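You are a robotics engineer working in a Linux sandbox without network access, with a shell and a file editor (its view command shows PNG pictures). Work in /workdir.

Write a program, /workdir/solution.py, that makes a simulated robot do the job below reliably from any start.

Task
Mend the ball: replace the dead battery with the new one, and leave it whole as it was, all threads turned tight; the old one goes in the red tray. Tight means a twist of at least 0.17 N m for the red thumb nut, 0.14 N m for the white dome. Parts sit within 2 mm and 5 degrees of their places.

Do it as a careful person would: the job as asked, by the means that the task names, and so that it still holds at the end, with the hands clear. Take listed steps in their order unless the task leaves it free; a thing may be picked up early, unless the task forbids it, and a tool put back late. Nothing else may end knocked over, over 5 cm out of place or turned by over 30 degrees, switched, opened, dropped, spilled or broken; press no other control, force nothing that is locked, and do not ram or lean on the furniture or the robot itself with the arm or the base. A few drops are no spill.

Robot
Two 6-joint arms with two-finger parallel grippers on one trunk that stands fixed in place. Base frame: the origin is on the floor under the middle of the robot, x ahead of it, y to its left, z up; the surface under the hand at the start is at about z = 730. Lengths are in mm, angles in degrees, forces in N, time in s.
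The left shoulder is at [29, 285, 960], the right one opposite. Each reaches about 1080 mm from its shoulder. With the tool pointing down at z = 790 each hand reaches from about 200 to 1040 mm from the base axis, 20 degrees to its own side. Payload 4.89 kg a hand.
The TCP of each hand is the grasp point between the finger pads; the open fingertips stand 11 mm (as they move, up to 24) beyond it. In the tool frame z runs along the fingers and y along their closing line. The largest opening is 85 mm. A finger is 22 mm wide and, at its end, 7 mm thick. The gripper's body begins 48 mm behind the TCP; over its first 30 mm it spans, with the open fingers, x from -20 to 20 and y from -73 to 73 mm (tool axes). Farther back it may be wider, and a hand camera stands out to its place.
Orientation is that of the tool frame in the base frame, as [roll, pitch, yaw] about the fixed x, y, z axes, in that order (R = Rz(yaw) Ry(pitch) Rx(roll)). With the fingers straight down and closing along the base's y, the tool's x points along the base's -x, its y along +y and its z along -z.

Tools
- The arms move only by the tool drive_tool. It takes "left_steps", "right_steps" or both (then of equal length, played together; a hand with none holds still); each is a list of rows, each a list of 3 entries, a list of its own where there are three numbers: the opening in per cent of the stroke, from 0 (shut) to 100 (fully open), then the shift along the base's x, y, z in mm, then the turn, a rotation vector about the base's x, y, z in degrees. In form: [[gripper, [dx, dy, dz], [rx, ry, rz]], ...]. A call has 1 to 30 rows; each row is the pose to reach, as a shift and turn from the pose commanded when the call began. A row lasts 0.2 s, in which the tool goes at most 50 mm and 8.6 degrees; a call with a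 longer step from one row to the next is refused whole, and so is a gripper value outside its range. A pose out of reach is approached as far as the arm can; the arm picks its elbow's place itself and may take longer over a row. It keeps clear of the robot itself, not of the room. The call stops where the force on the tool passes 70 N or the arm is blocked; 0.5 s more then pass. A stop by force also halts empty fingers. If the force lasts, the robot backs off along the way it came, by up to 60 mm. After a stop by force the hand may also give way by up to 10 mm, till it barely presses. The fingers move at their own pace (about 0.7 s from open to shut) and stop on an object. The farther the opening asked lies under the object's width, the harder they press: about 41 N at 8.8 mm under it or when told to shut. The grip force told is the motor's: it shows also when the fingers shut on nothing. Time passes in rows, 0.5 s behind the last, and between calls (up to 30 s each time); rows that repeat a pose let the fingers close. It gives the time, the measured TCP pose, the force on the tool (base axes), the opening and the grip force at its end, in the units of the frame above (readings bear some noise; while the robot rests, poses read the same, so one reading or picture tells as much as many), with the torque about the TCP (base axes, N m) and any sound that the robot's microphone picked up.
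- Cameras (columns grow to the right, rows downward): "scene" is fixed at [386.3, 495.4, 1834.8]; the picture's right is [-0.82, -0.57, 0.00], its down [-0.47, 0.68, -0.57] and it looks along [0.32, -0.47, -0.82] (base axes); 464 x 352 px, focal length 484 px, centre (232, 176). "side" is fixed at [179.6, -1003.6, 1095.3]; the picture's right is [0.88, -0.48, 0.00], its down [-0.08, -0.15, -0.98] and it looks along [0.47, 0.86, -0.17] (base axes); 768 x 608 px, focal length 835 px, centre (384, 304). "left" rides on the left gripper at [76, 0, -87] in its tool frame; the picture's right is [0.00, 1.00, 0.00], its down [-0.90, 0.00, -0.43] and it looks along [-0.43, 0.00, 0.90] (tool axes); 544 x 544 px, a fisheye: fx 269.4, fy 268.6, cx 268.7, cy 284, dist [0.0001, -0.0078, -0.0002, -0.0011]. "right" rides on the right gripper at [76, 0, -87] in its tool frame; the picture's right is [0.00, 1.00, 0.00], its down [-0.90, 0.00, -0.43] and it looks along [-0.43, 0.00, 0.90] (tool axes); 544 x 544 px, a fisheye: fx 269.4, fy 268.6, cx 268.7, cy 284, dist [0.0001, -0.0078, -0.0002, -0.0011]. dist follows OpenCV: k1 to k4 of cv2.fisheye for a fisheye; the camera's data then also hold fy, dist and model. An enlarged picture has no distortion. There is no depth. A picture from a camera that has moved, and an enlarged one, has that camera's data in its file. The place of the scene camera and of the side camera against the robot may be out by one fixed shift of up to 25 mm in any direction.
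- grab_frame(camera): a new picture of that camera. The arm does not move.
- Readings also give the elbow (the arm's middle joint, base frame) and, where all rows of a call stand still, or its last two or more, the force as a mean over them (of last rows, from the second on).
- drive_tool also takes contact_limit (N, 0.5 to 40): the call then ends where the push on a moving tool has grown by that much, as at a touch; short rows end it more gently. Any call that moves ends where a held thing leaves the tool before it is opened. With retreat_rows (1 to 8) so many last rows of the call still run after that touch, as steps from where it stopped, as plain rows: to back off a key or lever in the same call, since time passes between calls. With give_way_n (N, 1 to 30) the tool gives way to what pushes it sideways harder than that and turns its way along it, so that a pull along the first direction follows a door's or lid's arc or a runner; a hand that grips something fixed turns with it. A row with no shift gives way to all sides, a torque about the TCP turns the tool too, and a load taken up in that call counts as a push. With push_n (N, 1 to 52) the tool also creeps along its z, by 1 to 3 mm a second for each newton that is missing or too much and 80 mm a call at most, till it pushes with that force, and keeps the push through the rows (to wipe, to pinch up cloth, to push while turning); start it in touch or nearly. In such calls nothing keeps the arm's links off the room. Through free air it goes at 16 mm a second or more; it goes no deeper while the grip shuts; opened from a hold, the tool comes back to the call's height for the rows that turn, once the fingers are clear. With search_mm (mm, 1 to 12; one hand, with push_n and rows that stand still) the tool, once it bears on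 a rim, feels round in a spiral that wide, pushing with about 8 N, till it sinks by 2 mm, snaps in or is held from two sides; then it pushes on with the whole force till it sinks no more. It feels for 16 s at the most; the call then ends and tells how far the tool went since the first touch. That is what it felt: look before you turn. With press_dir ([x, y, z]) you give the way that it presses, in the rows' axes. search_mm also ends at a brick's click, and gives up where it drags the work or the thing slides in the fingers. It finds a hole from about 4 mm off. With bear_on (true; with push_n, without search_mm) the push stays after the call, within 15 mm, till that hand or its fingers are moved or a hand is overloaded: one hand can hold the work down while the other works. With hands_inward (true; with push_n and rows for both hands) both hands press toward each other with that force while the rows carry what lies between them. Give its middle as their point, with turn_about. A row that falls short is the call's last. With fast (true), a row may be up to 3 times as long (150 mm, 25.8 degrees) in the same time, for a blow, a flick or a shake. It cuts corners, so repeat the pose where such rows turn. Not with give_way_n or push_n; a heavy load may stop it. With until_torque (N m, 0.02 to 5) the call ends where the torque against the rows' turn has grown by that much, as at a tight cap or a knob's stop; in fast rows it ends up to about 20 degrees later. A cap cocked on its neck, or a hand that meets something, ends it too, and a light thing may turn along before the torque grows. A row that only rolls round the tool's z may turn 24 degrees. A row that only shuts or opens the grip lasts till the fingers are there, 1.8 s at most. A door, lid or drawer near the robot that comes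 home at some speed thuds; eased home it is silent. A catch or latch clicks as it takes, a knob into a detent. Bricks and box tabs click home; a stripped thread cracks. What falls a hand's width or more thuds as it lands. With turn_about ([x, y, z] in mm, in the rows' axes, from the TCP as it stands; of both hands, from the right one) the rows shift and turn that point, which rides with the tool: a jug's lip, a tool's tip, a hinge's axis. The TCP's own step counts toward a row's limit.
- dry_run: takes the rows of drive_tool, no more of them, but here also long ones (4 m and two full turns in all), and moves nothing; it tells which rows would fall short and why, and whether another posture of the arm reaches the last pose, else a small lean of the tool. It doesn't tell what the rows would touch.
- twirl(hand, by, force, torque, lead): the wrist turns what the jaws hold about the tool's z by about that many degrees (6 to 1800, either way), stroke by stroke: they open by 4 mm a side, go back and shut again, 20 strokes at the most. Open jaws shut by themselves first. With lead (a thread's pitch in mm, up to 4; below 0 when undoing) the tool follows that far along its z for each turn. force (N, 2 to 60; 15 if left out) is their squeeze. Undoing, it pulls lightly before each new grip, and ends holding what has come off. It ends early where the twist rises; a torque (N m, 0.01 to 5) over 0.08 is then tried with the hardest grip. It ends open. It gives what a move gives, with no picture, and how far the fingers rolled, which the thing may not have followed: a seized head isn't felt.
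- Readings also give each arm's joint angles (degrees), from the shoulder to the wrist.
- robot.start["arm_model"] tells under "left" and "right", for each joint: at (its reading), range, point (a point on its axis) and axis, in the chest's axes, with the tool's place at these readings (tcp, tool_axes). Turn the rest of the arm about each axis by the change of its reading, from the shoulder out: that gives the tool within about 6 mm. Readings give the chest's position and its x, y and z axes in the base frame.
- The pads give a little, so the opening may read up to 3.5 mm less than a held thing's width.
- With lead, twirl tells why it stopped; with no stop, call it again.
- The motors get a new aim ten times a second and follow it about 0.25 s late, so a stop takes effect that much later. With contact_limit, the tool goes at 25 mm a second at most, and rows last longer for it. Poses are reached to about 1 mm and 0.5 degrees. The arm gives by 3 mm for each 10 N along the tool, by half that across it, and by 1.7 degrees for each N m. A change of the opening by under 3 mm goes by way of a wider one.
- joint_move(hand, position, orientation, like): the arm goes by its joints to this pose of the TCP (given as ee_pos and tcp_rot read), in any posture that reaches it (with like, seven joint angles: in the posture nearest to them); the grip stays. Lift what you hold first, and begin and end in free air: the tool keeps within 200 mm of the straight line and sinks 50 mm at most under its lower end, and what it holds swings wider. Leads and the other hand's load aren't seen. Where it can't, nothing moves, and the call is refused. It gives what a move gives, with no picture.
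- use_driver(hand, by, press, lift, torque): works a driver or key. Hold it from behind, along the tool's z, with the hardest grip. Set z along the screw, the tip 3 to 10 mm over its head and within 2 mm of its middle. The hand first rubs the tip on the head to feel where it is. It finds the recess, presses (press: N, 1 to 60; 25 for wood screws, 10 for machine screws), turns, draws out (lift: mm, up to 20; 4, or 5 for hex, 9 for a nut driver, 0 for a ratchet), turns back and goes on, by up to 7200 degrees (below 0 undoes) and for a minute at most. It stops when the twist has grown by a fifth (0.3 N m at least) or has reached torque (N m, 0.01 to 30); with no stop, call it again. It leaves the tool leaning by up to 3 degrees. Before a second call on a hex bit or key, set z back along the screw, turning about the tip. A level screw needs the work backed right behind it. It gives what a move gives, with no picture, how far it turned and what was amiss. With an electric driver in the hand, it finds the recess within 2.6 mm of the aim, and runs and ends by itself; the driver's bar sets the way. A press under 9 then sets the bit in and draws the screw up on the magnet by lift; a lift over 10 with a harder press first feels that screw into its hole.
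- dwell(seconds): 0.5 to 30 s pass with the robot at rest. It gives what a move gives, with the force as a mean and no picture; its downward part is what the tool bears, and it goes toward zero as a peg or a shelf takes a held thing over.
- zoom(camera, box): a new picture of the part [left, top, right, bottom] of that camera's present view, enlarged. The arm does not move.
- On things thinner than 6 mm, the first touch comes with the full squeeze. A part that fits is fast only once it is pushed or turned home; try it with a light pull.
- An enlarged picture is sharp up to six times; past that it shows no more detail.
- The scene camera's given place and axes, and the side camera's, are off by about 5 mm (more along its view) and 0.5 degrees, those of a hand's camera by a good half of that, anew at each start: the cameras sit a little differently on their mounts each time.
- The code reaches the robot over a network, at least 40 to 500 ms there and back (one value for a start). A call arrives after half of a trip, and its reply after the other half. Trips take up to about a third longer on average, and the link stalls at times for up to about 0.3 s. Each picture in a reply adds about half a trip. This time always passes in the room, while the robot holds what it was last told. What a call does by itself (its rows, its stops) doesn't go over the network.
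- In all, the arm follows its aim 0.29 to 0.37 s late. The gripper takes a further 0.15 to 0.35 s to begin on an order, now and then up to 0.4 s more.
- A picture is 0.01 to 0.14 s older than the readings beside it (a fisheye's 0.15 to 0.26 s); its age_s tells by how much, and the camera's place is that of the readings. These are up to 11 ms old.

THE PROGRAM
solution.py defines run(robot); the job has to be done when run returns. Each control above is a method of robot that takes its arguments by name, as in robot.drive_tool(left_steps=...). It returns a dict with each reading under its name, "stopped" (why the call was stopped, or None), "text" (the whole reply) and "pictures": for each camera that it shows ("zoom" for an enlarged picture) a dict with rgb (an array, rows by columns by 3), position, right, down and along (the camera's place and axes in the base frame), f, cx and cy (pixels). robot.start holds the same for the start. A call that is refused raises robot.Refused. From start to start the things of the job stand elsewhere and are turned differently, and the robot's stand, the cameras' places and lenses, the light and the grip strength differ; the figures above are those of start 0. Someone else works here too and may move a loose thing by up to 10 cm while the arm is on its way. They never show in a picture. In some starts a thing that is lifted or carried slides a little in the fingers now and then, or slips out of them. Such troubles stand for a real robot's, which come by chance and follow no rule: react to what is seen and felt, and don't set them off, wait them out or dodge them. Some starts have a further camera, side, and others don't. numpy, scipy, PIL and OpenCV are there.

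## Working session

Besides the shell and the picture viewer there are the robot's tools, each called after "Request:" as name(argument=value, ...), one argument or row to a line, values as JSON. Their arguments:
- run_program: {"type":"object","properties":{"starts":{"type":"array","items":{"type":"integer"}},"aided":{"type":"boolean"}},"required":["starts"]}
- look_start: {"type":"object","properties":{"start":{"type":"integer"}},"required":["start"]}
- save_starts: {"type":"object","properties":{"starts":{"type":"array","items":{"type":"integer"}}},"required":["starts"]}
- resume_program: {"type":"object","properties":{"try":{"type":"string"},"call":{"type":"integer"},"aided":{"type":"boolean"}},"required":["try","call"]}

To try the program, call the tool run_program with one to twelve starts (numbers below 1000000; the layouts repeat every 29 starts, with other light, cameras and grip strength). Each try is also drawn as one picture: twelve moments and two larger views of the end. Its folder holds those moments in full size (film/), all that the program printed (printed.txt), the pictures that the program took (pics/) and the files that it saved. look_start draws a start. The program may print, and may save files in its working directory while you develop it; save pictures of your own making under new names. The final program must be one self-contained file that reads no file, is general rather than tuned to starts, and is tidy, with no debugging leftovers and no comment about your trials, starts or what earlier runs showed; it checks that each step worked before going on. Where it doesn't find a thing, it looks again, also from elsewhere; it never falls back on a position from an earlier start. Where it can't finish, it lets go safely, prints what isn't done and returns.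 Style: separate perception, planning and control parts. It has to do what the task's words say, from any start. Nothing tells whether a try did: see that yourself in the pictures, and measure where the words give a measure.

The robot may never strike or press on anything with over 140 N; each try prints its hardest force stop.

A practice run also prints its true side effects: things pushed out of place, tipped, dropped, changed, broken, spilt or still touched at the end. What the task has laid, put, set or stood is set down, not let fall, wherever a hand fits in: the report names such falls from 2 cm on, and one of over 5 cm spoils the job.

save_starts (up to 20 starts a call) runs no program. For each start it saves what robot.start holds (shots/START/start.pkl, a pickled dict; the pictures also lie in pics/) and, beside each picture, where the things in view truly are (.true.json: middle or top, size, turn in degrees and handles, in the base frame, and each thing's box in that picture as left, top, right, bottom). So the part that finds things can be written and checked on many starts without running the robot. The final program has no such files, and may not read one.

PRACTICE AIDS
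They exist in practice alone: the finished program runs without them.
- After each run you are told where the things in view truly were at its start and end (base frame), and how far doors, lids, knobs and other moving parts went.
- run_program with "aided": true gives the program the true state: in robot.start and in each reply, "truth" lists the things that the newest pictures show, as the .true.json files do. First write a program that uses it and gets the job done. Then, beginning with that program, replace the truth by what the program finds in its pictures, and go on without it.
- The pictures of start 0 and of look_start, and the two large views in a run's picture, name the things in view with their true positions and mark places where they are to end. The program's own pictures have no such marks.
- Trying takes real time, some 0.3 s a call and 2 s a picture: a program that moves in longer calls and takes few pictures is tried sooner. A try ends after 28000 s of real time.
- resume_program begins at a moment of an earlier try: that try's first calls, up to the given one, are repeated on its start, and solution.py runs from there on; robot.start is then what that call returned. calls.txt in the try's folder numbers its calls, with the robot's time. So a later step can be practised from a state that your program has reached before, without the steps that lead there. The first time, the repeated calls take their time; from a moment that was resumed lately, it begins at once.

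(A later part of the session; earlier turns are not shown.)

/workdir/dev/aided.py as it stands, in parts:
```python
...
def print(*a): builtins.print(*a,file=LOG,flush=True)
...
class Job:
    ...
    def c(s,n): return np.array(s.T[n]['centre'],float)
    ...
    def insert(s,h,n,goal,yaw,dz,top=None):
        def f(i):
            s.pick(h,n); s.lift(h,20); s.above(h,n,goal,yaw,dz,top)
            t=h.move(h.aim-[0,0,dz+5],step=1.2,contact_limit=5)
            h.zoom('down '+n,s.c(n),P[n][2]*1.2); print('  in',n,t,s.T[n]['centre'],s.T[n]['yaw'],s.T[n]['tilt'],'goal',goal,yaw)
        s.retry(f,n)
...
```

```bash
cd /workdir; for s in 6 7 8 12 15 20; do echo == $s; grep -v "twirl\|^  set \|tight" runs/014_start$s/log.txt | cut -c1-200 | head -22; done
```

```text
== 6
  # 141 drive_tool STOP stopped in row 6 (left hand): the held thing left the tool; the commanded pose is now the measured one
  # 141 t 447.2 INHAND new battery change [  1.4   0.6 133.1   0.    0. ] tcp [733.9, 241.0, 904.2] w 0.0
   lost new battery w 0.0 [733.9 241.  904.2]
  after slip {'name': 'new battery', 'centre': [735.0, 240.0, 744.0], 'size': [63.0, 16.0, 28.0], 'yaw': -111.0, 'tilt': 0, 'foot_top_z': [730.0, 758.0]}
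  # 157 ['heard: thud']
  # 157 t 465.7 INHAND new battery change [   1.8 -163.5  140.7    4.    74. ] tcp [735.0, 240.7, 905.2] w 0.0
   lost new battery w 0.0 [735.  240.7 905.2]
  # 158 t 465.7 MOVED new battery [889.0, 180.0, 741.0] -107.0 -> [883.0, 182.0, 738.0] -107.0 89 L [735.0, 240.7, 905.2] R [560.9, -329.4, 999.8]
  after slip {'name': 'new battery', 'centre': [882.0, 182.0, 738.0], 'size': [63.0, 16.0, 28.0], 'yaw': -107.0, 'tilt': 90, 'foot_top_z': [730.0, 746.0]}
Traceback (most recent call last):
  File "solution.py", line 228, in run
    try: j.run()
         ~~~~~^^
  File "solution.py", line 221, in run
    h=s.able(s.c(n),C)[0]; s.insert(h,n,C,yaw,16); h.release(26); h.move(h.clamp(h.aim+[0,0,65]),step=12,hold=2); h.zoom('seated '+n,C,60)
                           ~~~~~~~~^^^^^^^^^^^^^^
  File "solution.py", line 178, in insert
    s.retry(f,n)
    ~~~~~~~^^^^^
  File "solution.py", line 148, in retry
    try: return f(i)
                ~^^^
== 7
  in new battery True [793.0, -60.0, 805.0] -89.0 0 goal [793. -60. 805.] -89.0
  # 159 t 464.5 MOVED electronics deck [681.0, 120.0, 738.0] -89.0 -> [713.0, 157.0, 738.0] -88.0 0 L [560.8, 330.6, 1000.6] R [680.2, 120.3, 788.8]
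  # 160 t 467.1 MOVED electronics deck [713.0, 157.0, 738.0] -88.0 -> [731.0, 178.0, 738.0] -88.0 0 L [560.8, 330.6, 1000.5] R [681.5, 120.0, 759.0]
  # 174 t 484.6 INHAND electronics deck change [-0.7 -0.3  2.4  0.   4. ] tcp [730.8, 178.1, 903.5] w 18.0
  # 175 drive_tool STOP stopped in row 8 (right hand): the held thing left the tool; the commanded pose is now the measured one
  # 175 ['heard: thud']
  # 175 t 486.8 INHAND electronics deck change [ 43.2 121.4 138.9  -3.1   3. ] tcp [801.5, -10.0, 905.1] w 0.0
  # 175 t 486.8 MOVED red thumb nut [761.0, 60.0, 736.0] 80.0 -> [761.0, 58.0, 738.0] 80.0 21 L [560.9, 330.2, 1000.5] R [801.5, -10.0, 905.1]
   lost electronics deck w 0.0 [801.5 -10.  905.1]
  after slip {'name': 'electronics deck', 'centre': [757.0, 111.0, 744.0], 'size': [87.0, 76.0, 16.0], 'yaw': -92.0, 'tilt': 7, 'foot_top_z': [729.0, 758.0]}
  # 188 t 501.3 MOVED electronics deck [757.0, 111.0, 744.0] -92.0 -> [757.0, 111.0, 743.0] -92.0 3 L [560.7, 330.1, 1000.7] R [756.8, 111.1, 764.0]
  # 188 t 501.3 MOVED red thumb nut [761.0, 58.0, 738.0] 80.0 -> [763.0, 48.0, 736.0] 78.0 0 L [560.7, 330.1, 1000.7] R [756.8, 111.1, 764.0]
  in electronics deck True [822.0, -60.0, 828.0] -89.0 1 goal [821. -60. 828.] -89.0
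  # 215 drive_tool STOP stopped in row 7 (right hand): the held thing left the tool; the commanded pose is now the measured one
  # 215 t 537.4 INHAND red thumb nut change [   3.5  -24.8  130.7 -154.9  178. ] tcp [763.5, 47.1, 888.3] w 0.2
   lost red thumb nut w 0.2 [763.5  47.1 888.3]
  after slip {'name': 'red thumb nut', 'centre': [760.0, 24.0, 736.0], 'size': [25.0, 24.0, 12.0], 'yaw': -78.0, 'tilt': 180, 'foot_top_z': [730.0, 742.0]}
Traceback (most recent call last):
  File "solution.py", line 228, in run
    try: j.run()
         ~~~~~^^
  File "solution.py", line 223, in run
== 8
  # 119 t 412.6 INHAND dead battery change [ 0.  -0.2  2.8 -0.2 -1. ] tcp [770.6, -189.7, 789.0] w 16.0
  in new battery True [742.0, -11.0, 805.0] -89.0 0 goal [743. -11. 805.] -89.0
  in electronics deck True [772.0, -10.0, 828.0] -89.0 0 goal [771. -10. 828.] -89.0
  in red thumb nut True [771.0, -10.0, 848.0] 77.0 0 goal [771. -10. 848.] None
  # 215 t 696.0 INHAND white dome change [ 0.6  0.5  3.9 -2.   0. ] tcp [632.0, -101.2, 936.2] w 31.5
  # 216 t 697.8 MOVED new battery [743.0, -11.0, 805.0] -89.0 -> [747.0, -8.0, 808.0] -90.0 4 L [557.5, 330.6, 1000.2] R [762.0, -13.3, 938.3]
  # 216 t 697.8 MOVED electronics deck [771.0, -10.0, 828.0] -88.0 -> [776.0, -7.0, 830.0] -90.0 4 L [557.5, 330.6, 1000.2] R [762.0, -13.3, 938.3]
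  # 216 t 697.8 INHAND white dome change [23.1 -0.7 -8.8  1.3 46. ] tcp [762.0, -13.3, 938.3] w 31.8
  # 217 t 699.1 INHAND white dome change [  9.6   0.6  -6.5 -16.2  -3. ] tcp [767.6, -5.4, 929.1] w 31.2
  # 220 drive_tool STOP stopped in row 3 (right hand): the held thing left the tool; the commanded pose is now the measured one
  # 220 t 700.8 MOVED new battery [747.0, -11.0, 807.0] -90.0 -> [743.0, -10.0, 805.0] -90.0 0 L [558.2, 330.7, 999.8] R [790.0, -8.7, 897.4]
  # 220 t 700.8 MOVED electronics deck [776.0, -10.0, 829.0] -90.0 -> [771.0, -9.0, 828.0] -90.0 0 L [558.2, 330.7, 999.8] R [790.0, -8.7, 897.4]
  # 220 t 700.8 INHAND white dome change [273.6  32.7 175.4 -24.9   2. ] tcp [790.0, -8.7, 897.4] w 0.0
   lost white dome w 0.0 [790.   -8.7 897.4]
  # 221 t 700.8 MOVED white dome [478.0, 26.0, 695.0] 39.0 -> [412.0, 34.0, 446.0] 42.0 49 L [558.2, 330.7, 999.8] R [790.0, -8.7, 897.4]
  # 222 ['heard: thud, thud']
  # 222 t 703.4 MOVED white dome [412.0, 34.0, 446.0] 42.0 -> [443.0, 11.0, 37.0] -4.0 0 L [558.3, 330.7, 999.7] R [790.0, -8.5, 897.2]
  after slip {'name': 'white dome', 'centre': [443.0, 11.0, 37.0], 'size': [121.0, 121.0, 74.0], 'yaw': -4.0, 'tilt': 0, 'foot_top_z': [0.0, 74.0]}
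  missed white dome
  missed white dome
  missed white dome
  missed white dome
== 12
  # 42 t 110.2 INHAND white dome change [ 0.5  0.5 -0.4  4.   0. ] tcp [681.5, 189.6, 935.4] w 31.9
  # 90 t 363.2 INHAND electronics deck change [ 0.  -0.9 -0.4  3.   0. ] tcp [670.2, -89.7, 773.1] w 18.0
  # 106 t 383.4 MOVED white dome [681.0, 190.0, 767.0] 55.0 -> [697.0, 253.0, 767.0] 55.0 0 L [793.0, 90.3, 861.9] R [558.6, -329.4, 1002.2]
== 15
  in new battery True [843.0, 89.0, 805.0] -89.0 0 goal [843.  89. 805.] -89.0
  in electronics deck True [871.0, 89.0, 828.0] -89.0 0 goal [871.  90. 828.] -89.0
  # 238 t 582.4 INHAND red thumb nut change [ 0.  -0.2  0.4  0.  -3. ] tcp [871.3, 89.5, 868.7] w 25.2
  in red thumb nut True [872.0, 89.0, 848.0] 53.0 0 goal [871.  90. 848.] None
  in white dome True [871.0, 90.0, 839.0] 52.0 0 goal [871.  90. 839.] None
== 20
  in new battery True [793.0, 89.0, 805.0] -89.0 0 goal [793.  89. 805.] -89.0
  in electronics deck True [822.0, 90.0, 828.0] -89.0 0 goal [821.  90. 828.] -89.0
  in red thumb nut True [821.0, 90.0, 848.0] 51.0 0 goal [821.  90. 848.] None
  in white dome True [822.0, 90.0, 839.0] 51.0 1 goal [821.  90. 839.] None
```

```bash
cd /workdir; ls; ls dev runs; wc -l dev/*.py
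```

```text
dev
pics
runs
shots
solution.py
start0
dev:
aided.py
cam0.py
e1.py
e2.py
e3.py
e4.py
e5.py
e6.py
e7.py
xlib.py

runs:
003_start0
004_start0
005_start0
006_start0
007_start0
008_start0
009_start0
010_start0
011_start0
012_start1
012_start4
013_start10
013_start11
013_start12
013_start2
013_start3
013_start5
013_start6
013_start7
013_start8
013_start9
014_start12
014_start15
014_start20
014_start6
014_start7
014_start8
  231 dev/aided.py
   16 dev/cam0.py
   19 dev/e1.py
   19 dev/e2.py
   39 dev/e3.py
   25 dev/e4.py
   46 dev/e5.py
   40 dev/e6.py
   19 dev/e7.py
   66 dev/xlib.py
  520 total
```

```bash
cd /workdir; cat dev/aided.py; cat dev/cam0.py; cat dev/xlib.py
```

```text
import numpy as np, cv2, pickle, builtins
LOG=open('log.txt','w')
def print(*a): builtins.print(*a,file=LOG,flush=True)
from scipy.spatial.transform import Rotation
np.set_printoptions(precision=1,suppress=True,linewidth=200)
DOWN=np.diag([-1.,1,-1])
def rot(h,p=0): return Rotation.from_euler('yz',[p,h],degrees=True).as_matrix()@DOWN
def wrap(a): return (a+180)%360-180
class Slipped(Exception): pass
NAMES=['white dome','red thumb nut','electronics deck','dead battery','new battery','red tray']
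class Link:
    def __init__(s,robot):
        s.robot=robot; s.r=robot.start; s.truth={}; s.held={}; s.rel={}; s.shots=[]; s.n=0; s.note(robot.start,'start')
    def call(s,name,**kw):
        s.n+=1; return s.note(getattr(s.robot,name)(**kw),name)
    def note(s,r,name):
        if 'left_ee_pos' in r: s.r=r
        if r.get('stopped') and 'as much as was asked' not in r['stopped']: print('  #',s.n,name,'STOP',r['stopped'][:200])
        extra=[l for l in r['text'].split('\n') if 'sound' in l or 'heard' in l]
        if extra: print('  #',s.n,extra)
        for t in r.get('truth') or []:
            n=t['name']
            if n in NAMES:
                o=s.truth.get(n); hand=s.held.get(n)
                if hand:
                    R=Rotation.from_euler('xyz',s.r[hand+'_tcp_rot'],degrees=True)
                    rel=np.r_[R.inv().apply(np.array(t['centre'])-s.r[hand+'_ee_pos']),wrap(t['yaw']-s.r[hand+'_tcp_rot'][2]),t['tilt']]
                    if n in s.rel:
                        d=rel-s.rel[n]; d[3]=wrap(d[3])
                        if np.abs(d[:3]).max()>1.6 or np.abs(d[3:]).max()>2: print('  #',s.n,'t',s.r['t'],'INHAND',n,'change',d,'tcp',s.r[hand+'_ee_pos'],'w',s.r[hand+'_gripper_width']); s.rel[n]=rel
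                    else: s.rel[n]=rel
                elif o and (np.abs(np.subtract(o['centre'],t['centre'])).max()>3 or abs(o['tilt']-t['tilt'])>3) and name!='twirl':
                    print('  #',s.n,'t',s.r['t'],'MOVED',n,o['centre'],o['yaw'],'->',t['centre'],t['yaw'],t['tilt'],'L',s.r['left_ee_pos'],'R',s.r['right_ee_pos'])
            s.truth[n]=t
        return r
    def keep(s,tag,side,p):
        d={k:v for k,v in p.items() if k!='rgb'}; d['png']=cv2.imencode('.png',p['rgb'][...,::-1])[1]
        s.shots.append(dict(tag=tag,side=side,pic=d,call=s.n,truth=dict(s.truth),readings={k:v for k,v in s.r.items() if k not in('pictures','truth','text','arm_model')}))
class Hand:
    def __init__(s,L,side):
        s.L=L; s.side=side; s.aim=s.pos(); s.heading=0.; s.pitch=0.; s.opening=85.; s.load=None
        s.hub=np.array([60,420 if side=='left' else -420.])
        p=L.robot.start['pictures'][side]; R=s.R()
        s.cp=R.T@(p['position']-s.aim); s.ca=np.array([p['right'],p['down'],p['along']])@R; s.cam=p
    def pos(s): return np.array(s.L.r[s.side+'_ee_pos'])
    def R(s): return Rotation.from_euler('xyz',s.L.r[s.side+'_tcp_rot'],degrees=True).as_matrix()
    def width(s): return s.L.r[s.side+'_gripper_width']
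    def radius(s,p): return np.linalg.norm(np.asarray(p)[:2]-s.hub)
    def reach(s,z): return np.hypot(np.sqrt(815**2-(z-718)**2)+100,134)
    def clamp(s,p):
        p=np.array(p,float); r=s.radius(p); m=s.reach(p[2])-2
        if r>m: p[:2]=s.hub+(p[:2]-s.hub)*m/r
        return p
    def az(s,p):
        d=np.asarray(p)[:2]-s.hub
        return np.degrees(np.arctan2(d[1],d[0])+np.arcsin(134/np.hypot(*d))*(1 if s.side=='left' else -1))
    def fit(s,h,p): a=s.az(p); return a+wrap(h-a)
    def move(s,p=None,heading=None,pitch=None,opening=None,step=35,hold=0,**kw):
        p=s.aim if p is None else np.array(p,float); h=s.heading if heading is None else heading; q=s.pitch if pitch is None else pitch
        if opening is not None: s.opening=opening
        pure=np.linalg.norm(p-s.aim)<1e-6 and q==s.pitch==0
        n=int(max(1,np.ceil(np.linalg.norm(p-s.aim)/step),np.ceil(np.hypot(h-s.heading,q-s.pitch)/(20 if pure else 8.3))))
        T=np.r_[np.arange(1,n+1)/n,np.ones(hold)]; a=np.r_[s.aim,s.heading,s.pitch]; b=np.r_[p,h,q]
        m=8 if pure and n>8 else (20 if abs(h-s.heading)>160 else 30)
        for i in range(0,len(T),m):
            W=a+np.outer(T[i:i+m],b-a); R0=rot(s.heading,s.pitch)
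            rows=[[min(100,s.opening/.85),list(w[:3]-s.aim),list(Rotation.from_matrix(rot(*w[3:])@R0.T).as_rotvec(degrees=True))] for w in W]
            r=s.L.call('drive_tool',**{s.side+'_steps':rows},**kw)
            if r['stopped']:
                d=W[-1,:3]-s.aim
                if 'as much as was asked' in r['stopped'] and d@d>0: s.aim=s.aim+d*((s.pos()-s.aim)@d)/(d@d)
                else: s.sync()
            else: s.aim=W[-1,:3]; s.heading,s.pitch=W[-1,3:]
            if s.load and (s.width()<8 or (r['stopped'] and 'as much as was asked' not in r['stopped'])):
                n=s.load; s.L.held.pop(n,None); s.load=None; print('   lost',n,'w',s.width(),s.pos()); raise Slipped(n)
            if r['stopped']: return True
        if hold>=2 and not kw: s.aim=s.aim+0.2*(s.pos()-s.aim)
        return False
    def sync(s):
        s.aim=s.pos(); s.heading=s.fit(s.L.r[s.side+'_tcp_rot'][2]-180,s.aim)
    def pic(s,tag):
        s.L.keep(tag,s.side,s.L.call('grab_frame',camera=s.side)['pictures'][s.side])
    def zoom(s,tag,P,radius):
        R=s.R(); d=s.ca@(R.T@(np.asarray(P,float)-s.pos())-s.cp); r=np.hypot(*d[:2]); t=np.arctan2(r,d[2]); c=s.cam
        u=np.array([c['cx'],c['cy']])+c['f']*d[:2]/r*t; half=max(40,c['f']*radius/np.linalg.norm(d))
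        b=np.clip(np.r_[u-half,u+half],0,544).astype(int)
        s.L.keep(tag,s.side,s.L.call('zoom',camera=s.side,box=[int(v) for v in b])['pictures']['zoom'])
    def travel(s,p,heading=None,opening=None,z=None,hold=2):
        z=z or 905
        if s.aim[2]<z-1: s.move(s.clamp([*s.aim[:2],z]),step=20)
        s.move(s.clamp([p[0],p[1],max(z,p[2])]),heading,0,opening,hold=hold if p[2]>=z else 0)
        if p[2]<z: s.move(s.clamp(p),step=25,hold=hold)
    def twirl(s,**kw):
        r=s.L.call('twirl',hand=s.side,**kw); s.sync(); s.opening=0 if r[s.side+'_grip_force']>5 else s.width()
        print('  twirl',kw,'->',r.get('fingers rolled'),(r['stopped'] or '')[:50],s.pos()); return r
    def take(s,n): s.load=n; s.L.held[n]=s.side; s.L.rel.pop(n,None)
    def release(s,o): s.L.held.pop(s.load,None); s.load=None; s.move(opening=o,hold=1)
# tcp over centre, opening, radius, foot under centre
P={'white dome':(47.5,50,70,37),'red thumb nut':(20.5,42,30,6),'electronics deck':(21,34,60,8),'dead battery':(27,26,50,14),'new battery':(27,36,50,14)}
class Job:
    def __init__(s,robot):
        s.L=Link(robot); s.H=[Hand(s.L,'left'),Hand(s.L,'right')]; s.T=s.L.truth
    def c(s,n): return np.array(s.T[n]['centre'],float)
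    def home(s,h): h.travel([560,330 if h.side=='left' else -330,1000],0,hold=0)
    def use(s,h):
        for o in s.H:
            if o is not h and abs(o.aim[0]-560)>5: s.home(o)
        return h
    def pick(s,h,n,heading=None):
        s.use(h); dz,o,rad,_=P[n]; h.pic('far '+n)
        for attempt in range(4):
            c=s.c(n); t=s.T[n]
            if t['tilt']>10: raise RuntimeError(f'{n} toppled {t}')
            hd=0
            if 'battery' in n or 'deck' in n:
                y=t['yaw']+(90 if 'deck' in n else 0)
                hd=min([h.fit(y,c),h.fit(y+180,c)],key=lambda a:abs(a-h.az(c)))
            h.travel(c+[0,0,dz+65],hd,o+20); h.pic('hover '+n); h.zoom('hover '+n,c,rad)
            if np.linalg.norm(s.c(n)-c)>4: continue
            h.move(h.clamp(c+[0,0,dz+30]),opening=o)
            h.move(c+[0,0,dz],step=4,hold=1,contact_limit=8)
            h.zoom('around '+n,c,rad)
            if np.linalg.norm(s.c(n)-c)>4: h.move(h.clamp(h.aim+[0,0,60])); continue
            h.move(opening=0,hold=1)
            if h.width()>10: h.take(n); h.zoom('gripped '+n,c,rad); return
            print('  missed',n); h.move(opening=o+20,hold=1); h.move(h.aim+[0,0,60]); h.pic('missed '+n)
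        raise RuntimeError('no grip '+n)
    def lift(s,h,dz):
        h.move(h.clamp(h.aim+[0,0,dz]),step=5)
    def spot(s,n,hands):
        B=s.B; best=None; r=P[n][2]
        for x in np.arange(-220+r,-70-r+41,10):
            for y in np.arange(-330+r,330-r,10):
                p=B[:2]+[x,y]
                if max(abs(x),abs(y))<70+r or any(h.radius(p)>880 for h in hands): continue
                if any(np.linalg.norm(s.c(m)[:2]-p)<r+(P[m][2] if m in P else 75)+10 for m in NAMES if m in s.T and m!=n and s.c(m)[2]<780): continue
                k=np.hypot(x,y)+(150 if abs(y)<90 and 'dome' in n else 0)
                if best is None or k<best[0]: best=(k,p)
        return best[1]
    def setdown(s,h,n,xy,heading=None,z=730,top=None):
        dz,o,rad,foot=P[n]
        h.travel([*xy,z+foot+dz+14],heading,z=top)
        h.zoom('carried '+n,s.c(n),rad)
        t=h.move(h.aim-[0,0,22],step=1.5,contact_limit=4); h.release(o)
        h.move(h.clamp(h.aim+[0,0,65]),step=15,hold=2); h.zoom('parked '+n,s.c(n),rad); print('  set',n,t,s.T[n]['centre'],s.T[n]['yaw'])
    def retry(s,f,n):
        for i in range(4):
            try: return f(i)
            except Slipped:
                for h in s.H:
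                    if h.aim[0]>570:
                        h.pic('slip0 '+n); h.move(opening=85,hold=2); h.move(h.clamp([*h.aim[:2],max(h.aim[2],920)]),hold=2); h.pic('slip '+n)
                print('  after slip',s.T[n])
        raise RuntimeError('slips')
    def unscrew(s,h,n,lead,lift,top):
        def f(i):
            s.pick(h,n)
            if i==0:
                s.L.held.pop(n); h.load=None
                for k in range(4):
                    r=h.twirl(by=-1440,force=30,lead=-lead)
                    if r[h.side+'_grip_force']>5: break
                h.take(n); h.zoom('off '+n,s.c(n),P[n][2])
            s.lift(h,lift); s.setdown(h,n,s.spot(n,[h]),h.heading,top=top)
        s.retry(f,n)
    def above(s,h,n,goal,yaw,dz,top=None):
        for k in range(2):
            hd=h.heading if yaw is None else h.fit(h.heading+wrap(yaw-s.T[n]['yaw']),goal)
            off=rot(hd)@h.R().T@(s.c(n)-h.pos())
            if k==0: h.travel(goal-off+[0,0,dz+12],hd,z=top); h.pic('above '+n)
            else: h.move(goal-off+[0,0,dz],hd,hold=2)
            h.zoom('above '+n,s.c(n),P[n][2]*1.2)
    def insert(s,h,n,goal,yaw,dz,top=None):
        def f(i):
            s.pick(h,n); s.lift(h,20); s.above(h,n,goal,yaw,dz,top)
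            t=h.move(h.aim-[0,0,dz+5],step=1.2,contact_limit=5)
            h.zoom('down '+n,s.c(n),P[n][2]*1.2); print('  in',n,t,s.T[n]['centre'],s.T[n]['yaw'],s.T[n]['tilt'],'goal',goal,yaw)
        s.retry(f,n)
    def screw(s,h,n,lead,torque):
        s.L.held.pop(n); h.load=None
        for k in range(4):
            if h.twirl(by=1440,force=20,lead=lead,torque=torque)['stopped']: break
        h.move(h.clamp(h.aim+[0,0,35]),step=10,hold=2); h.zoom('tight '+n,s.c(n),70); print('  tight',s.T[n])
    def able(s,*ps): return [h for h in sorted(s.H,key=lambda h:max(h.radius(p) for p in ps)) if all(h.radius(p)<892 for p in ps)]
    def near(s,p): return min(s.H,key=lambda h:h.radius(p))
    def run(s):
        for h in s.H:
            h.move([600,200 if h.side=='left' else -200,1050],hold=2)
        for h in s.H: h.pic('survey')
        for h in s.H: s.home(h)
        s.B=B=s.c('white dome'); B[2]=0; w=s.near(B)
        for h in sorted(s.H,key=lambda h:h is w):
            s.use(h); a=h.az(B)
            for k,(dh,z) in enumerate([(0,950),(120,910),(-120,910),(0,905)]):
                h.travel(h.clamp(B+[0,0,z]),a+dh); h.zoom('calib',B+[0,0,866],32)
                if k<2: h.pic('calib')
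        s.unscrew(w,'white dome',3,45,935)
        w.travel(w.clamp(B+[30,0,900]),0,85); w.pic('open'); w.zoom('open',B+[0,0,820],70)
        s.unscrew(w,'red thumb nut',1,15,None)
        n='electronics deck'
        def f(i): s.pick(w,n); s.lift(w,32); s.setdown(w,n,s.spot(n,[w]),w.heading)
        s.retry(f,n)
        w.travel(w.clamp(B+[30,0,900]),0,85); w.zoom('bare',B+[0,0,815],70)
        n='dead battery'; C=s.c(n); yaw=s.T[n]['yaw']; dyaw=s.T['ball robot']['yaw']
        def f(i):
            hs=s.able(s.c(n),s.c('red tray'))
            if not hs:
                h=s.near(s.c(n)); s.pick(h,n); s.lift(h,20); s.setdown(h,n,s.spot(n,s.H),h.heading); hs=s.able(s.c(n),s.c('red tray'))
            h=hs[0]; s.pick(h,n); s.lift(h,20)
            for k in range(2):
                t=s.c('red tray'); hd=min([h.fit(s.T['red tray']['yaw']+q,t) for q in(0,180)],key=lambda a:abs(a-h.heading))
                h.travel([*t[:2],840],hd); h.pic('tray')
                if np.linalg.norm(s.c('red tray')-t)<5: break
            s.setdown(h,n,t[:2],z=734,top=840)
        s.retry(f,n)
        s.use(w).travel(w.clamp(B+[30,0,900]),0,85); w.zoom('empty',B+[0,0,810],70)
        n='new battery'
        if not s.able(s.c(n),C):
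            def f(i): h=s.near(s.c(n)); s.pick(h,n); s.lift(h,20); s.setdown(h,n,s.spot(n,s.H),h.heading)
            s.retry(f,n)
        h=s.able(s.c(n),C)[0]; s.insert(h,n,C,yaw,16); h.release(26); h.move(h.clamp(h.aim+[0,0,65]),step=12,hold=2); h.zoom('seated '+n,C,60)
        n='electronics deck'; s.insert(w,n,B+[0,0,828],dyaw,28); w.release(34); w.move(w.clamp(w.aim+[0,0,50]),step=12,hold=2); w.zoom('seated '+n,B+[0,0,825],60)
        n='red thumb nut'; s.insert(w,n,B+[0,0,848],None,9); s.screw(w,n,1,.25)
        n='white dome'; s.insert(w,n,B+[0,0,839],None,14,935); s.screw(w,n,3,.22)
        s.home(w)
def run(robot):
    j=Job(robot)
    try: j.run()
    except (RuntimeError,KeyError,robot.Refused) as e:
        import traceback; print(traceback.format_exc()); print('FAILED',repr(e))
    finally: pickle.dump(j.L.shots,open('shots.pkl','wb'))
import numpy as np, cv2, pickle, json, glob
from scipy.spatial.transform import Rotation
class View:
    def __init__(s,p):
        s.rgb=p['rgb']; s.position=np.array(p['position'],float); s.axes=np.array([p['right'],p['down'],p['along']],float)
        s.f=np.array([p['f'],p.get('fy',p['f'])]); s.c=np.array([p['cx'],p['cy']]); s.dist=p.get('dist') if p.get('model')=='fisheye' else None
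    def project(s,P):
        d=(np.asarray(P,float)-s.position)@s.axes.T
        if s.dist is None: return s.c+s.f*d[...,:2]/d[...,2:]
        r=np.linalg.norm(d[...,:2],axis=-1,keepdims=True); t=np.arctan2(r,d[...,2:]); k=s.dist
        return s.c+s.f*d[...,:2]/np.maximum(r,1e-9)*t*(1+k[0]*t**2+k[1]*t**4+k[2]*t**6+k[3]*t**8)
def truth(s):
    th={}
    for f in glob.glob(f'/workdir/shots/{s}/pics/*.true.json'):
        for t in json.load(open(f))['things']: th[t['name']]=t
    return th
import numpy as np, cv2, json
from scipy.spatial.transform import Rotation as Rot
from PIL import Image
np.set_printoptions(precision=2,suppress=True,linewidth=200)
DOWN=np.diag([-1.,1,-1])
def down(h,tilt=0): return Rot.from_euler('z',h,degrees=True).as_matrix()@Rot.from_euler('y',tilt,degrees=True).as_matrix()@DOWN
def proj(cam,P):
    d=np.asarray(P,float)-cam['position']
    x,y,z=d@cam['right'],d@cam['down'],d@cam['along']
    if cam.get('model')!='fisheye': return np.array([cam['cx']+cam['f']*x/z,cam['cy']+cam['f']*y/z])
    r=np.hypot(x,y); th=np.arctan2(r,z); k=cam['dist']
    td=th*(1+k[0]*th**2+k[1]*th**4+k[2]*th**6+k[3]*th**8)
    return np.array([cam['cx']+cam['f']*td*x/r, cam['cy']+cam['fy']*td*y/r])
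class X:
    def __init__(s,robot):
        s.robot=robot; s.r=robot.start; s.truth={}; s.note(robot.start)
        if 'left_ee_pos' not in s.r: s.r=robot.dwell(seconds=0.5)
        s.g={h:min(100,s.r[h+'_gripper_width']/.85) if s.r[h+'_grip_force']<3 else 0 for h in('left','right')}
        s.cam={}
    def note(s,r):
        for t in r.get('truth',[]) or []:
            if isinstance(t,dict): s.truth[t['name']]=t
        if 'left_ee_pos' in r: s.r=r
        return r
    def p(s,h): return np.array(s.r[h+'_ee_pos'])
    def R(s,h): return Rot.from_euler('xyz',s.r[h+'_tcp_rot'],degrees=True).as_matrix()
    def show(s,h,tag=''):
        r=s.r
        extra=[l for l in r['text'].split('\n') if not l.startswith(('left_','right_','chest','t:','stopped')) and 'joints allow' not in l]
        print(tag,'t',r['t'],h,r[h+'_ee_pos'],r[h+'_tcp_rot'],'F',r[h+'_ft_force'],'M',r[h+'_moment'],'w',r[h+'_gripper_width'],'gf',r[h+'_grip_force'],'j6',r[h+'_joint angles'][-1],'stop',(r['stopped'] or '')[:70],extra)
    def go(s,h,p=None,R=None,g=None,d=None,v=40,w=8,hold=0,tag=None,**kw):
        if g is not None: s.g[h]=g
        if d is None: d=np.zeros(3) if p is None else np.array(p,float)-s.p(h)
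        d=np.array(d,float)
        rv=np.zeros(3) if R is None else Rot.from_matrix(R@s.R(h).T).as_rotvec(degrees=True)
        n=int(max(1,np.ceil(np.linalg.norm(d)/v),np.ceil(np.linalg.norm(rv)/w)))
        n=min(n,30-hold)
        rows=[[float(s.g[h]),list(d*k/n),list(rv*k/n)] for k in range(1,n+1)]
        rows+=[rows[-1]]*hold
        s.note(s.robot.drive_tool(**{h+'_steps':rows},**kw))
        if tag is not None: s.show(h,tag)
        return s.r
    def call(s,name,h,tag='',**kw):
        s.note(getattr(s.robot,name)(**kw)); s.show(h,tag or name); return s.r
    def pic(s,h):
        r=s.note(s.robot.grab_frame(camera=h)); s.cam[h]=r['pictures'][h]; return s.cam[h]
    def zoom(s,h,P,half,cam=None):
        cam=cam or s.cam.get(h) or s.robot.start['pictures'][h]
        u,v=proj(cam,P); H,W=cam['rgb'].shape[:2]
        b=[max(0,int(u-half)),max(0,int(v-half)),min(W,int(u+half)),min(H,int(v+half))]
        return s.note(s.robot.zoom(camera=h,box=b))['pictures']['zoom']
    def pt(s,*names):
        for n,t in s.truth.items():
            if not names or any(a in n for a in names): print('   T',{k:v for k,v in t.items() if k!='box'})
def sheet(name,ims,cols=3):
    ims=[i['rgb'] if isinstance(i,dict) else i for i in ims]
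    ims=[cv2.resize(i,(544,int(544*i.shape[0]/i.shape[1]))) for i in ims]
    ims=[np.pad(i[:544],((0,544-min(544,i.shape[0])),(0,0),(0,0))) for i in ims]
    while len(ims)%cols: ims.append(np.zeros_like(ims[0]))
    Image.fromarray(np.vstack([np.hstack(ims[i:i+cols]) for i in range(0,len(ims),cols)])).save(name)
def fine(x,h,p,R,tag=None,n=2):
    x.go(h,p,R,hold=2,v=30)
    for i in range(n):
        if np.linalg.norm(x.p(h)-p)<0.4: break
        x.go(h,p,R,hold=2)
    if tag: x.show(h,tag)
```

```bash
cd /workdir; cat > dev/data.py <<'E'
import pickle, cv2, numpy as np, glob
def load(run):
    S=pickle.load(open(f'/workdir/runs/{run}/shots.pkl','rb'))
    for s in S: s['pic']['rgb']=cv2.imdecode(s['pic'].pop('png'),1)[...,::-1].copy()
    return S
def sheet(name,ims,cols=4,size=400,labels=None):
    out=[]
    for k,i in enumerate(ims):
        i=i['rgb'] if isinstance(i,dict) else i
        if i.ndim==2: i=np.dstack([i]*3)
        i=cv2.resize(i.astype(np.uint8),(size,int(size*i.shape[0]/i.shape[1])),interpolation=cv2.INTER_AREA)[:size]
        i=np.pad(i,((0,size-i.shape[0]),(0,0),(0,0))).copy()
        if labels: cv2.putText(i,str(labels[k]),(3,14),0,.45,(0,0,0),3); cv2.putText(i,str(labels[k]),(3,14),0,.45,(255,255,0),1)
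        out.append(i)
    while len(out)%cols: out.append(np.zeros_like(out[0]))
    cv2.imwrite(name,np.vstack([np.hstack(out[i:i+cols]) for i in range(0,len(out),cols)])[...,::-1])
E
mkdir -p /tmp/v; python3 -c "
import sys; sys.path.insert(0,'dev')
from data import *
S=load('014_start15')
print(len(S)); print([(i,s['tag'],s['side'][0]) for i,s in enumerate(S)])
print(S[0]['truth']); print({k:v for k,v in S[0]['pic'].items() if k!='rgb'})
sheet('/tmp/v/a.png',[s['pic'] for s in S[:30]],6,320,[f'{i} '+s['tag'] for i,s in enumerate(S[:30])])
sheet('/tmp/v/b.png',[s['pic'] for s in S[30:66]],6,320,[f'{i+30} '+s['tag'] for i,s in enumerate(S[30:66])])
sheet('/tmp/v/c.png',[s['pic'] for s in S[66:]],6,320,[f'{i+66} '+s['tag'] for i,s in enumerate(S[66:])])
"
```

```text
103
[(0, 'survey', 'l'), (1, 'survey', 'r'), (2, 'calib', 'r'), (3, 'calib', 'r'), (4, 'calib', 'r'), (5, 'calib', 'r'), (6, 'calib', 'r'), (7, 'calib', 'r'), (8, 'calib', 'l'), (9, 'calib', 'l'), (10, 'calib', 'l'), (11, 'calib', 'l'), (12, 'calib', 'l'), (13, 'calib', 'l'), (14, 'far white dome', 'l'), (15, 'hover white dome', 'l'), (16, 'hover white dome', 'l'), (17, 'around white dome', 'l'), (18, 'gripped white dome', 'l'), (19, 'off white dome', 'l'), (20, 'carried white dome', 'l'), (21, 'parked white dome', 'l'), (22, 'open', 'l'), (23, 'open', 'l'), (24, 'far red thumb nut', 'l'), (25, 'hover red thumb nut', 'l'), (26, 'hover red thumb nut', 'l'), (27, 'around red thumb nut', 'l'), (28, 'gripped red thumb nut', 'l'), (29, 'off red thumb nut', 'l'), (30, 'carried red thumb nut', 'l'), (31, 'parked red thumb nut', 'l'), (32, 'far electronics deck', 'l'), (33, 'hover electronics deck', 'l'), (34, 'hover electronics deck', 'l'), (35, 'around electronics deck', 'l'), (36, 'gripped electronics deck', 'l'),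 (37, 'carried electronics deck', 'l'), (38, 'parked electronics deck', 'l'), (39, 'bare', 'l'), (40, 'far dead battery', 'l'), (41, 'hover dead battery', 'l'), (42, 'hover dead battery', 'l'), (43, 'around dead battery', 'l'), (44, 'gripped dead battery', 'l'), (45, 'carried dead battery', 'l'), (46, 'parked dead battery', 'l'), (47, 'far dead battery', 'r'), (48, 'hover dead battery', 'r'), (49, 'hover dead battery', 'r'), (50, 'around dead battery', 'r'), (51, 'gripped dead battery', 'r'), (52, 'tray', 'r'), (53, 'carried dead battery', 'r'), (54, 'parked dead battery', 'r'), (55, 'empty', 'l'), (56, 'far new battery', 'l'), (57, 'hover new battery', 'l'), (58, 'hover new battery', 'l'), (59, 'around new battery', 'l'), (60, 'gripped new battery', 'l'), (61, 'carried new battery', 'l'), (62, 'parked new battery', 'l'), (63, 'far new battery', 'l'), (64, 'hover new battery', 'l'), (65, 'hover new battery', 'l'), (66, 'around new battery', 'l'), (67, 'gripped new battery', 'l'), (68, 'above new battery', 'l'), (69, 'above new battery', 'l'), (70, 'above new battery', 'l'), (71, 'down new battery', 'l'), (72, 'seated new battery', 'l'), (73, 'far electronics deck', 'l'), (74, 'hover electronics deck', 'l'), (75, 'hover electronics deck', 'l'), (76, 'around electronics deck', 'l'), (77, 'gripped electronics deck', 'l'), (78, 'above electronics deck', 'l'), (79, 'above electronics deck', 'l'), (80, 'above electronics deck', 'l'), (81, 'down electronics deck', 'l'), (82, 'seated electronics deck', 'l'), (83, 'far red thumb nut', 'l'), (84, 'hover red thumb nut', 'l'), (85, 'hover red thumb nut', 'l'), (86, 'around red thumb nut', 'l'), (87, 'gripped red thumb nut', 'l'), (88, 'above red thumb nut', 'l'), (89, 'above red thumb nut', 'l'), (90, 'above red thumb nut', 'l'), (91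, 'down red thumb nut', 'l'), (92, 'tight red thumb nut', 'l'), (93, 'far white dome', 'l'), (94, 'hover white dome', 'l'), (95, 'hover white dome', 'l'), (96, 'around white dome', 'l'), (97, 'gripped white dome', 'l'), (98, 'above white dome', 'l'), (99, 'above white dome', 'l'), (100, 'above white dome', 'l'), (101, 'down white dome', 'l'), (102, 'tight white dome', 'l')]
{'new battery': {'name': 'new battery', 'centre': [949.0, 210.0, 744.0], 'size': [63.0, 16.0, 28.0], 'yaw': 63.0, 'tilt': 0, 'foot_top_z': [730.0, 758.0]}, 'white dome': {'name': 'white dome', 'centre': [871.0, 90.0, 836.0], 'size': [121.0, 121.0, 74.0], 'yaw': -90.0, 'tilt': 0, 'foot_top_z': [799.0, 873.0]}, 'ball scrap': {'name': 'ball scrap', 'top': [871.0, -90.0, 734.0], 'size': [114.0, 79.0], 'yaw': -90.0}, 'blue blade fuse': {'name': 'blue blade fuse', 'centre': [660.0, -318.0, 749.0], 'size': [5.0, 19.0, 19.0], 'yaw': 0.0, 'tilt': 0, 'foot_top_z': [739.0, 758.0]}, 'grey terminal plug': {'name': 'grey terminal plug', 'centre': [712.0, -318.0, 748.0], 'size': [22.0, 13.0, 19.0], 'yaw': -90.0, 'tilt': 0, 'foot_top_z': [739.0, 758.0]}, 'green terminal plug': {'name': 'green terminal plug', 'centre': [658.0, -372.0, 748.0], 'size': [12.0, 13.0, 19.0], 'yaw': -90.0, 'tilt': 0, 'foot_top_z': [739.0, 758.0]}, 'round buzzer': {'name': 'round buzzer', 'centre': [714.0, -372.0, 749.0], 'size': [22.0, 22.0, 17.0], 'yaw': -90.0, 'tilt': 0, 'foot_top_z': [740.0, 757.0]}, 'plug-in relay': {'name': 'plug-in relay', 'centre': [768.0, -318.0, 752.0], 'size': [22.0, 15.0, 28.0], 'yaw': 0.0, 'tilt': 0, 'foot_top_z': [738.0, 766.0]}, 'kitting plate': {'name': 'kitting plate', 'centre': [741.0, -345.0, 738.0], 'size': [104.0, 220.0, 16.0], 'yaw': -90.0, 'tilt': 0, 'foot_top_z': [730.0, 746.0]}, 'ball robot': {'name':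 'ball robot', 'centre': [871.0, 90.0, 790.0], 'size': [120.0, 120.0, 108.0], 'yaw': -90.0, 'tilt': 0, 'foot_top_z': [736.0, 844.0]}, 'blue plug': {'name': 'blue plug', 'centre': [701.0, 469.0, 736.0], 'size': [12.0, 12.0, 46.0], 'yaw': 90.0, 'tilt': 90, 'foot_top_z': [730.0, 742.0]}, 'yellow plug': {'name': 'yellow plug', 'centre': [746.0, 459.0, 736.0], 'size': [12.0, 12.0, 46.0], 'yaw': 90.0, 'tilt': 90, 'foot_top_z': [730.0, 742.0]}, 'red blade fuse': {'name': 'red blade fuse', 'centre': [768.0, -372.0, 749.0], 'size': [5.0, 19.0, 19.0], 'yaw': 0.0, 'tilt': 0, 'foot_top_z': [739.0, 758.0]}, 'radio controller': {'name': 'radio controller', 'centre': [823.0, -345.0, 747.0], 'size': [52.0, 29.0, 13.0], 'yaw': -90.0, 'tilt': 0, 'foot_top_z': [740.0, 753.0]}, 'red tray': {'name': 'red tray', 'centre': [871.0, -90.0, 744.0], 'size': [120.0, 85.0, 28.0], 'yaw': -90.0, 'tilt': 0, 'foot_top_z': [730.0, 758.0]}}
{'position': array([ 521.8,  199.1, 1137.1]), 'right': array([ 3.e-04,  1.e+00, -1.e-03]), 'down': array([9.024e-01, 1.000e-04, 4.310e-01]), 'along': array([ 0.431 , -0.0011, -0.9024]), 'f': 269.4, 'cx': 268.7, 'cy': 284.0, 'fy': 268.6, 'dist': array([ 0.0001, -0.0078, -0.0002, -0.0011]), 'model': 'fisheye', 'age_s': 0.235}
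```

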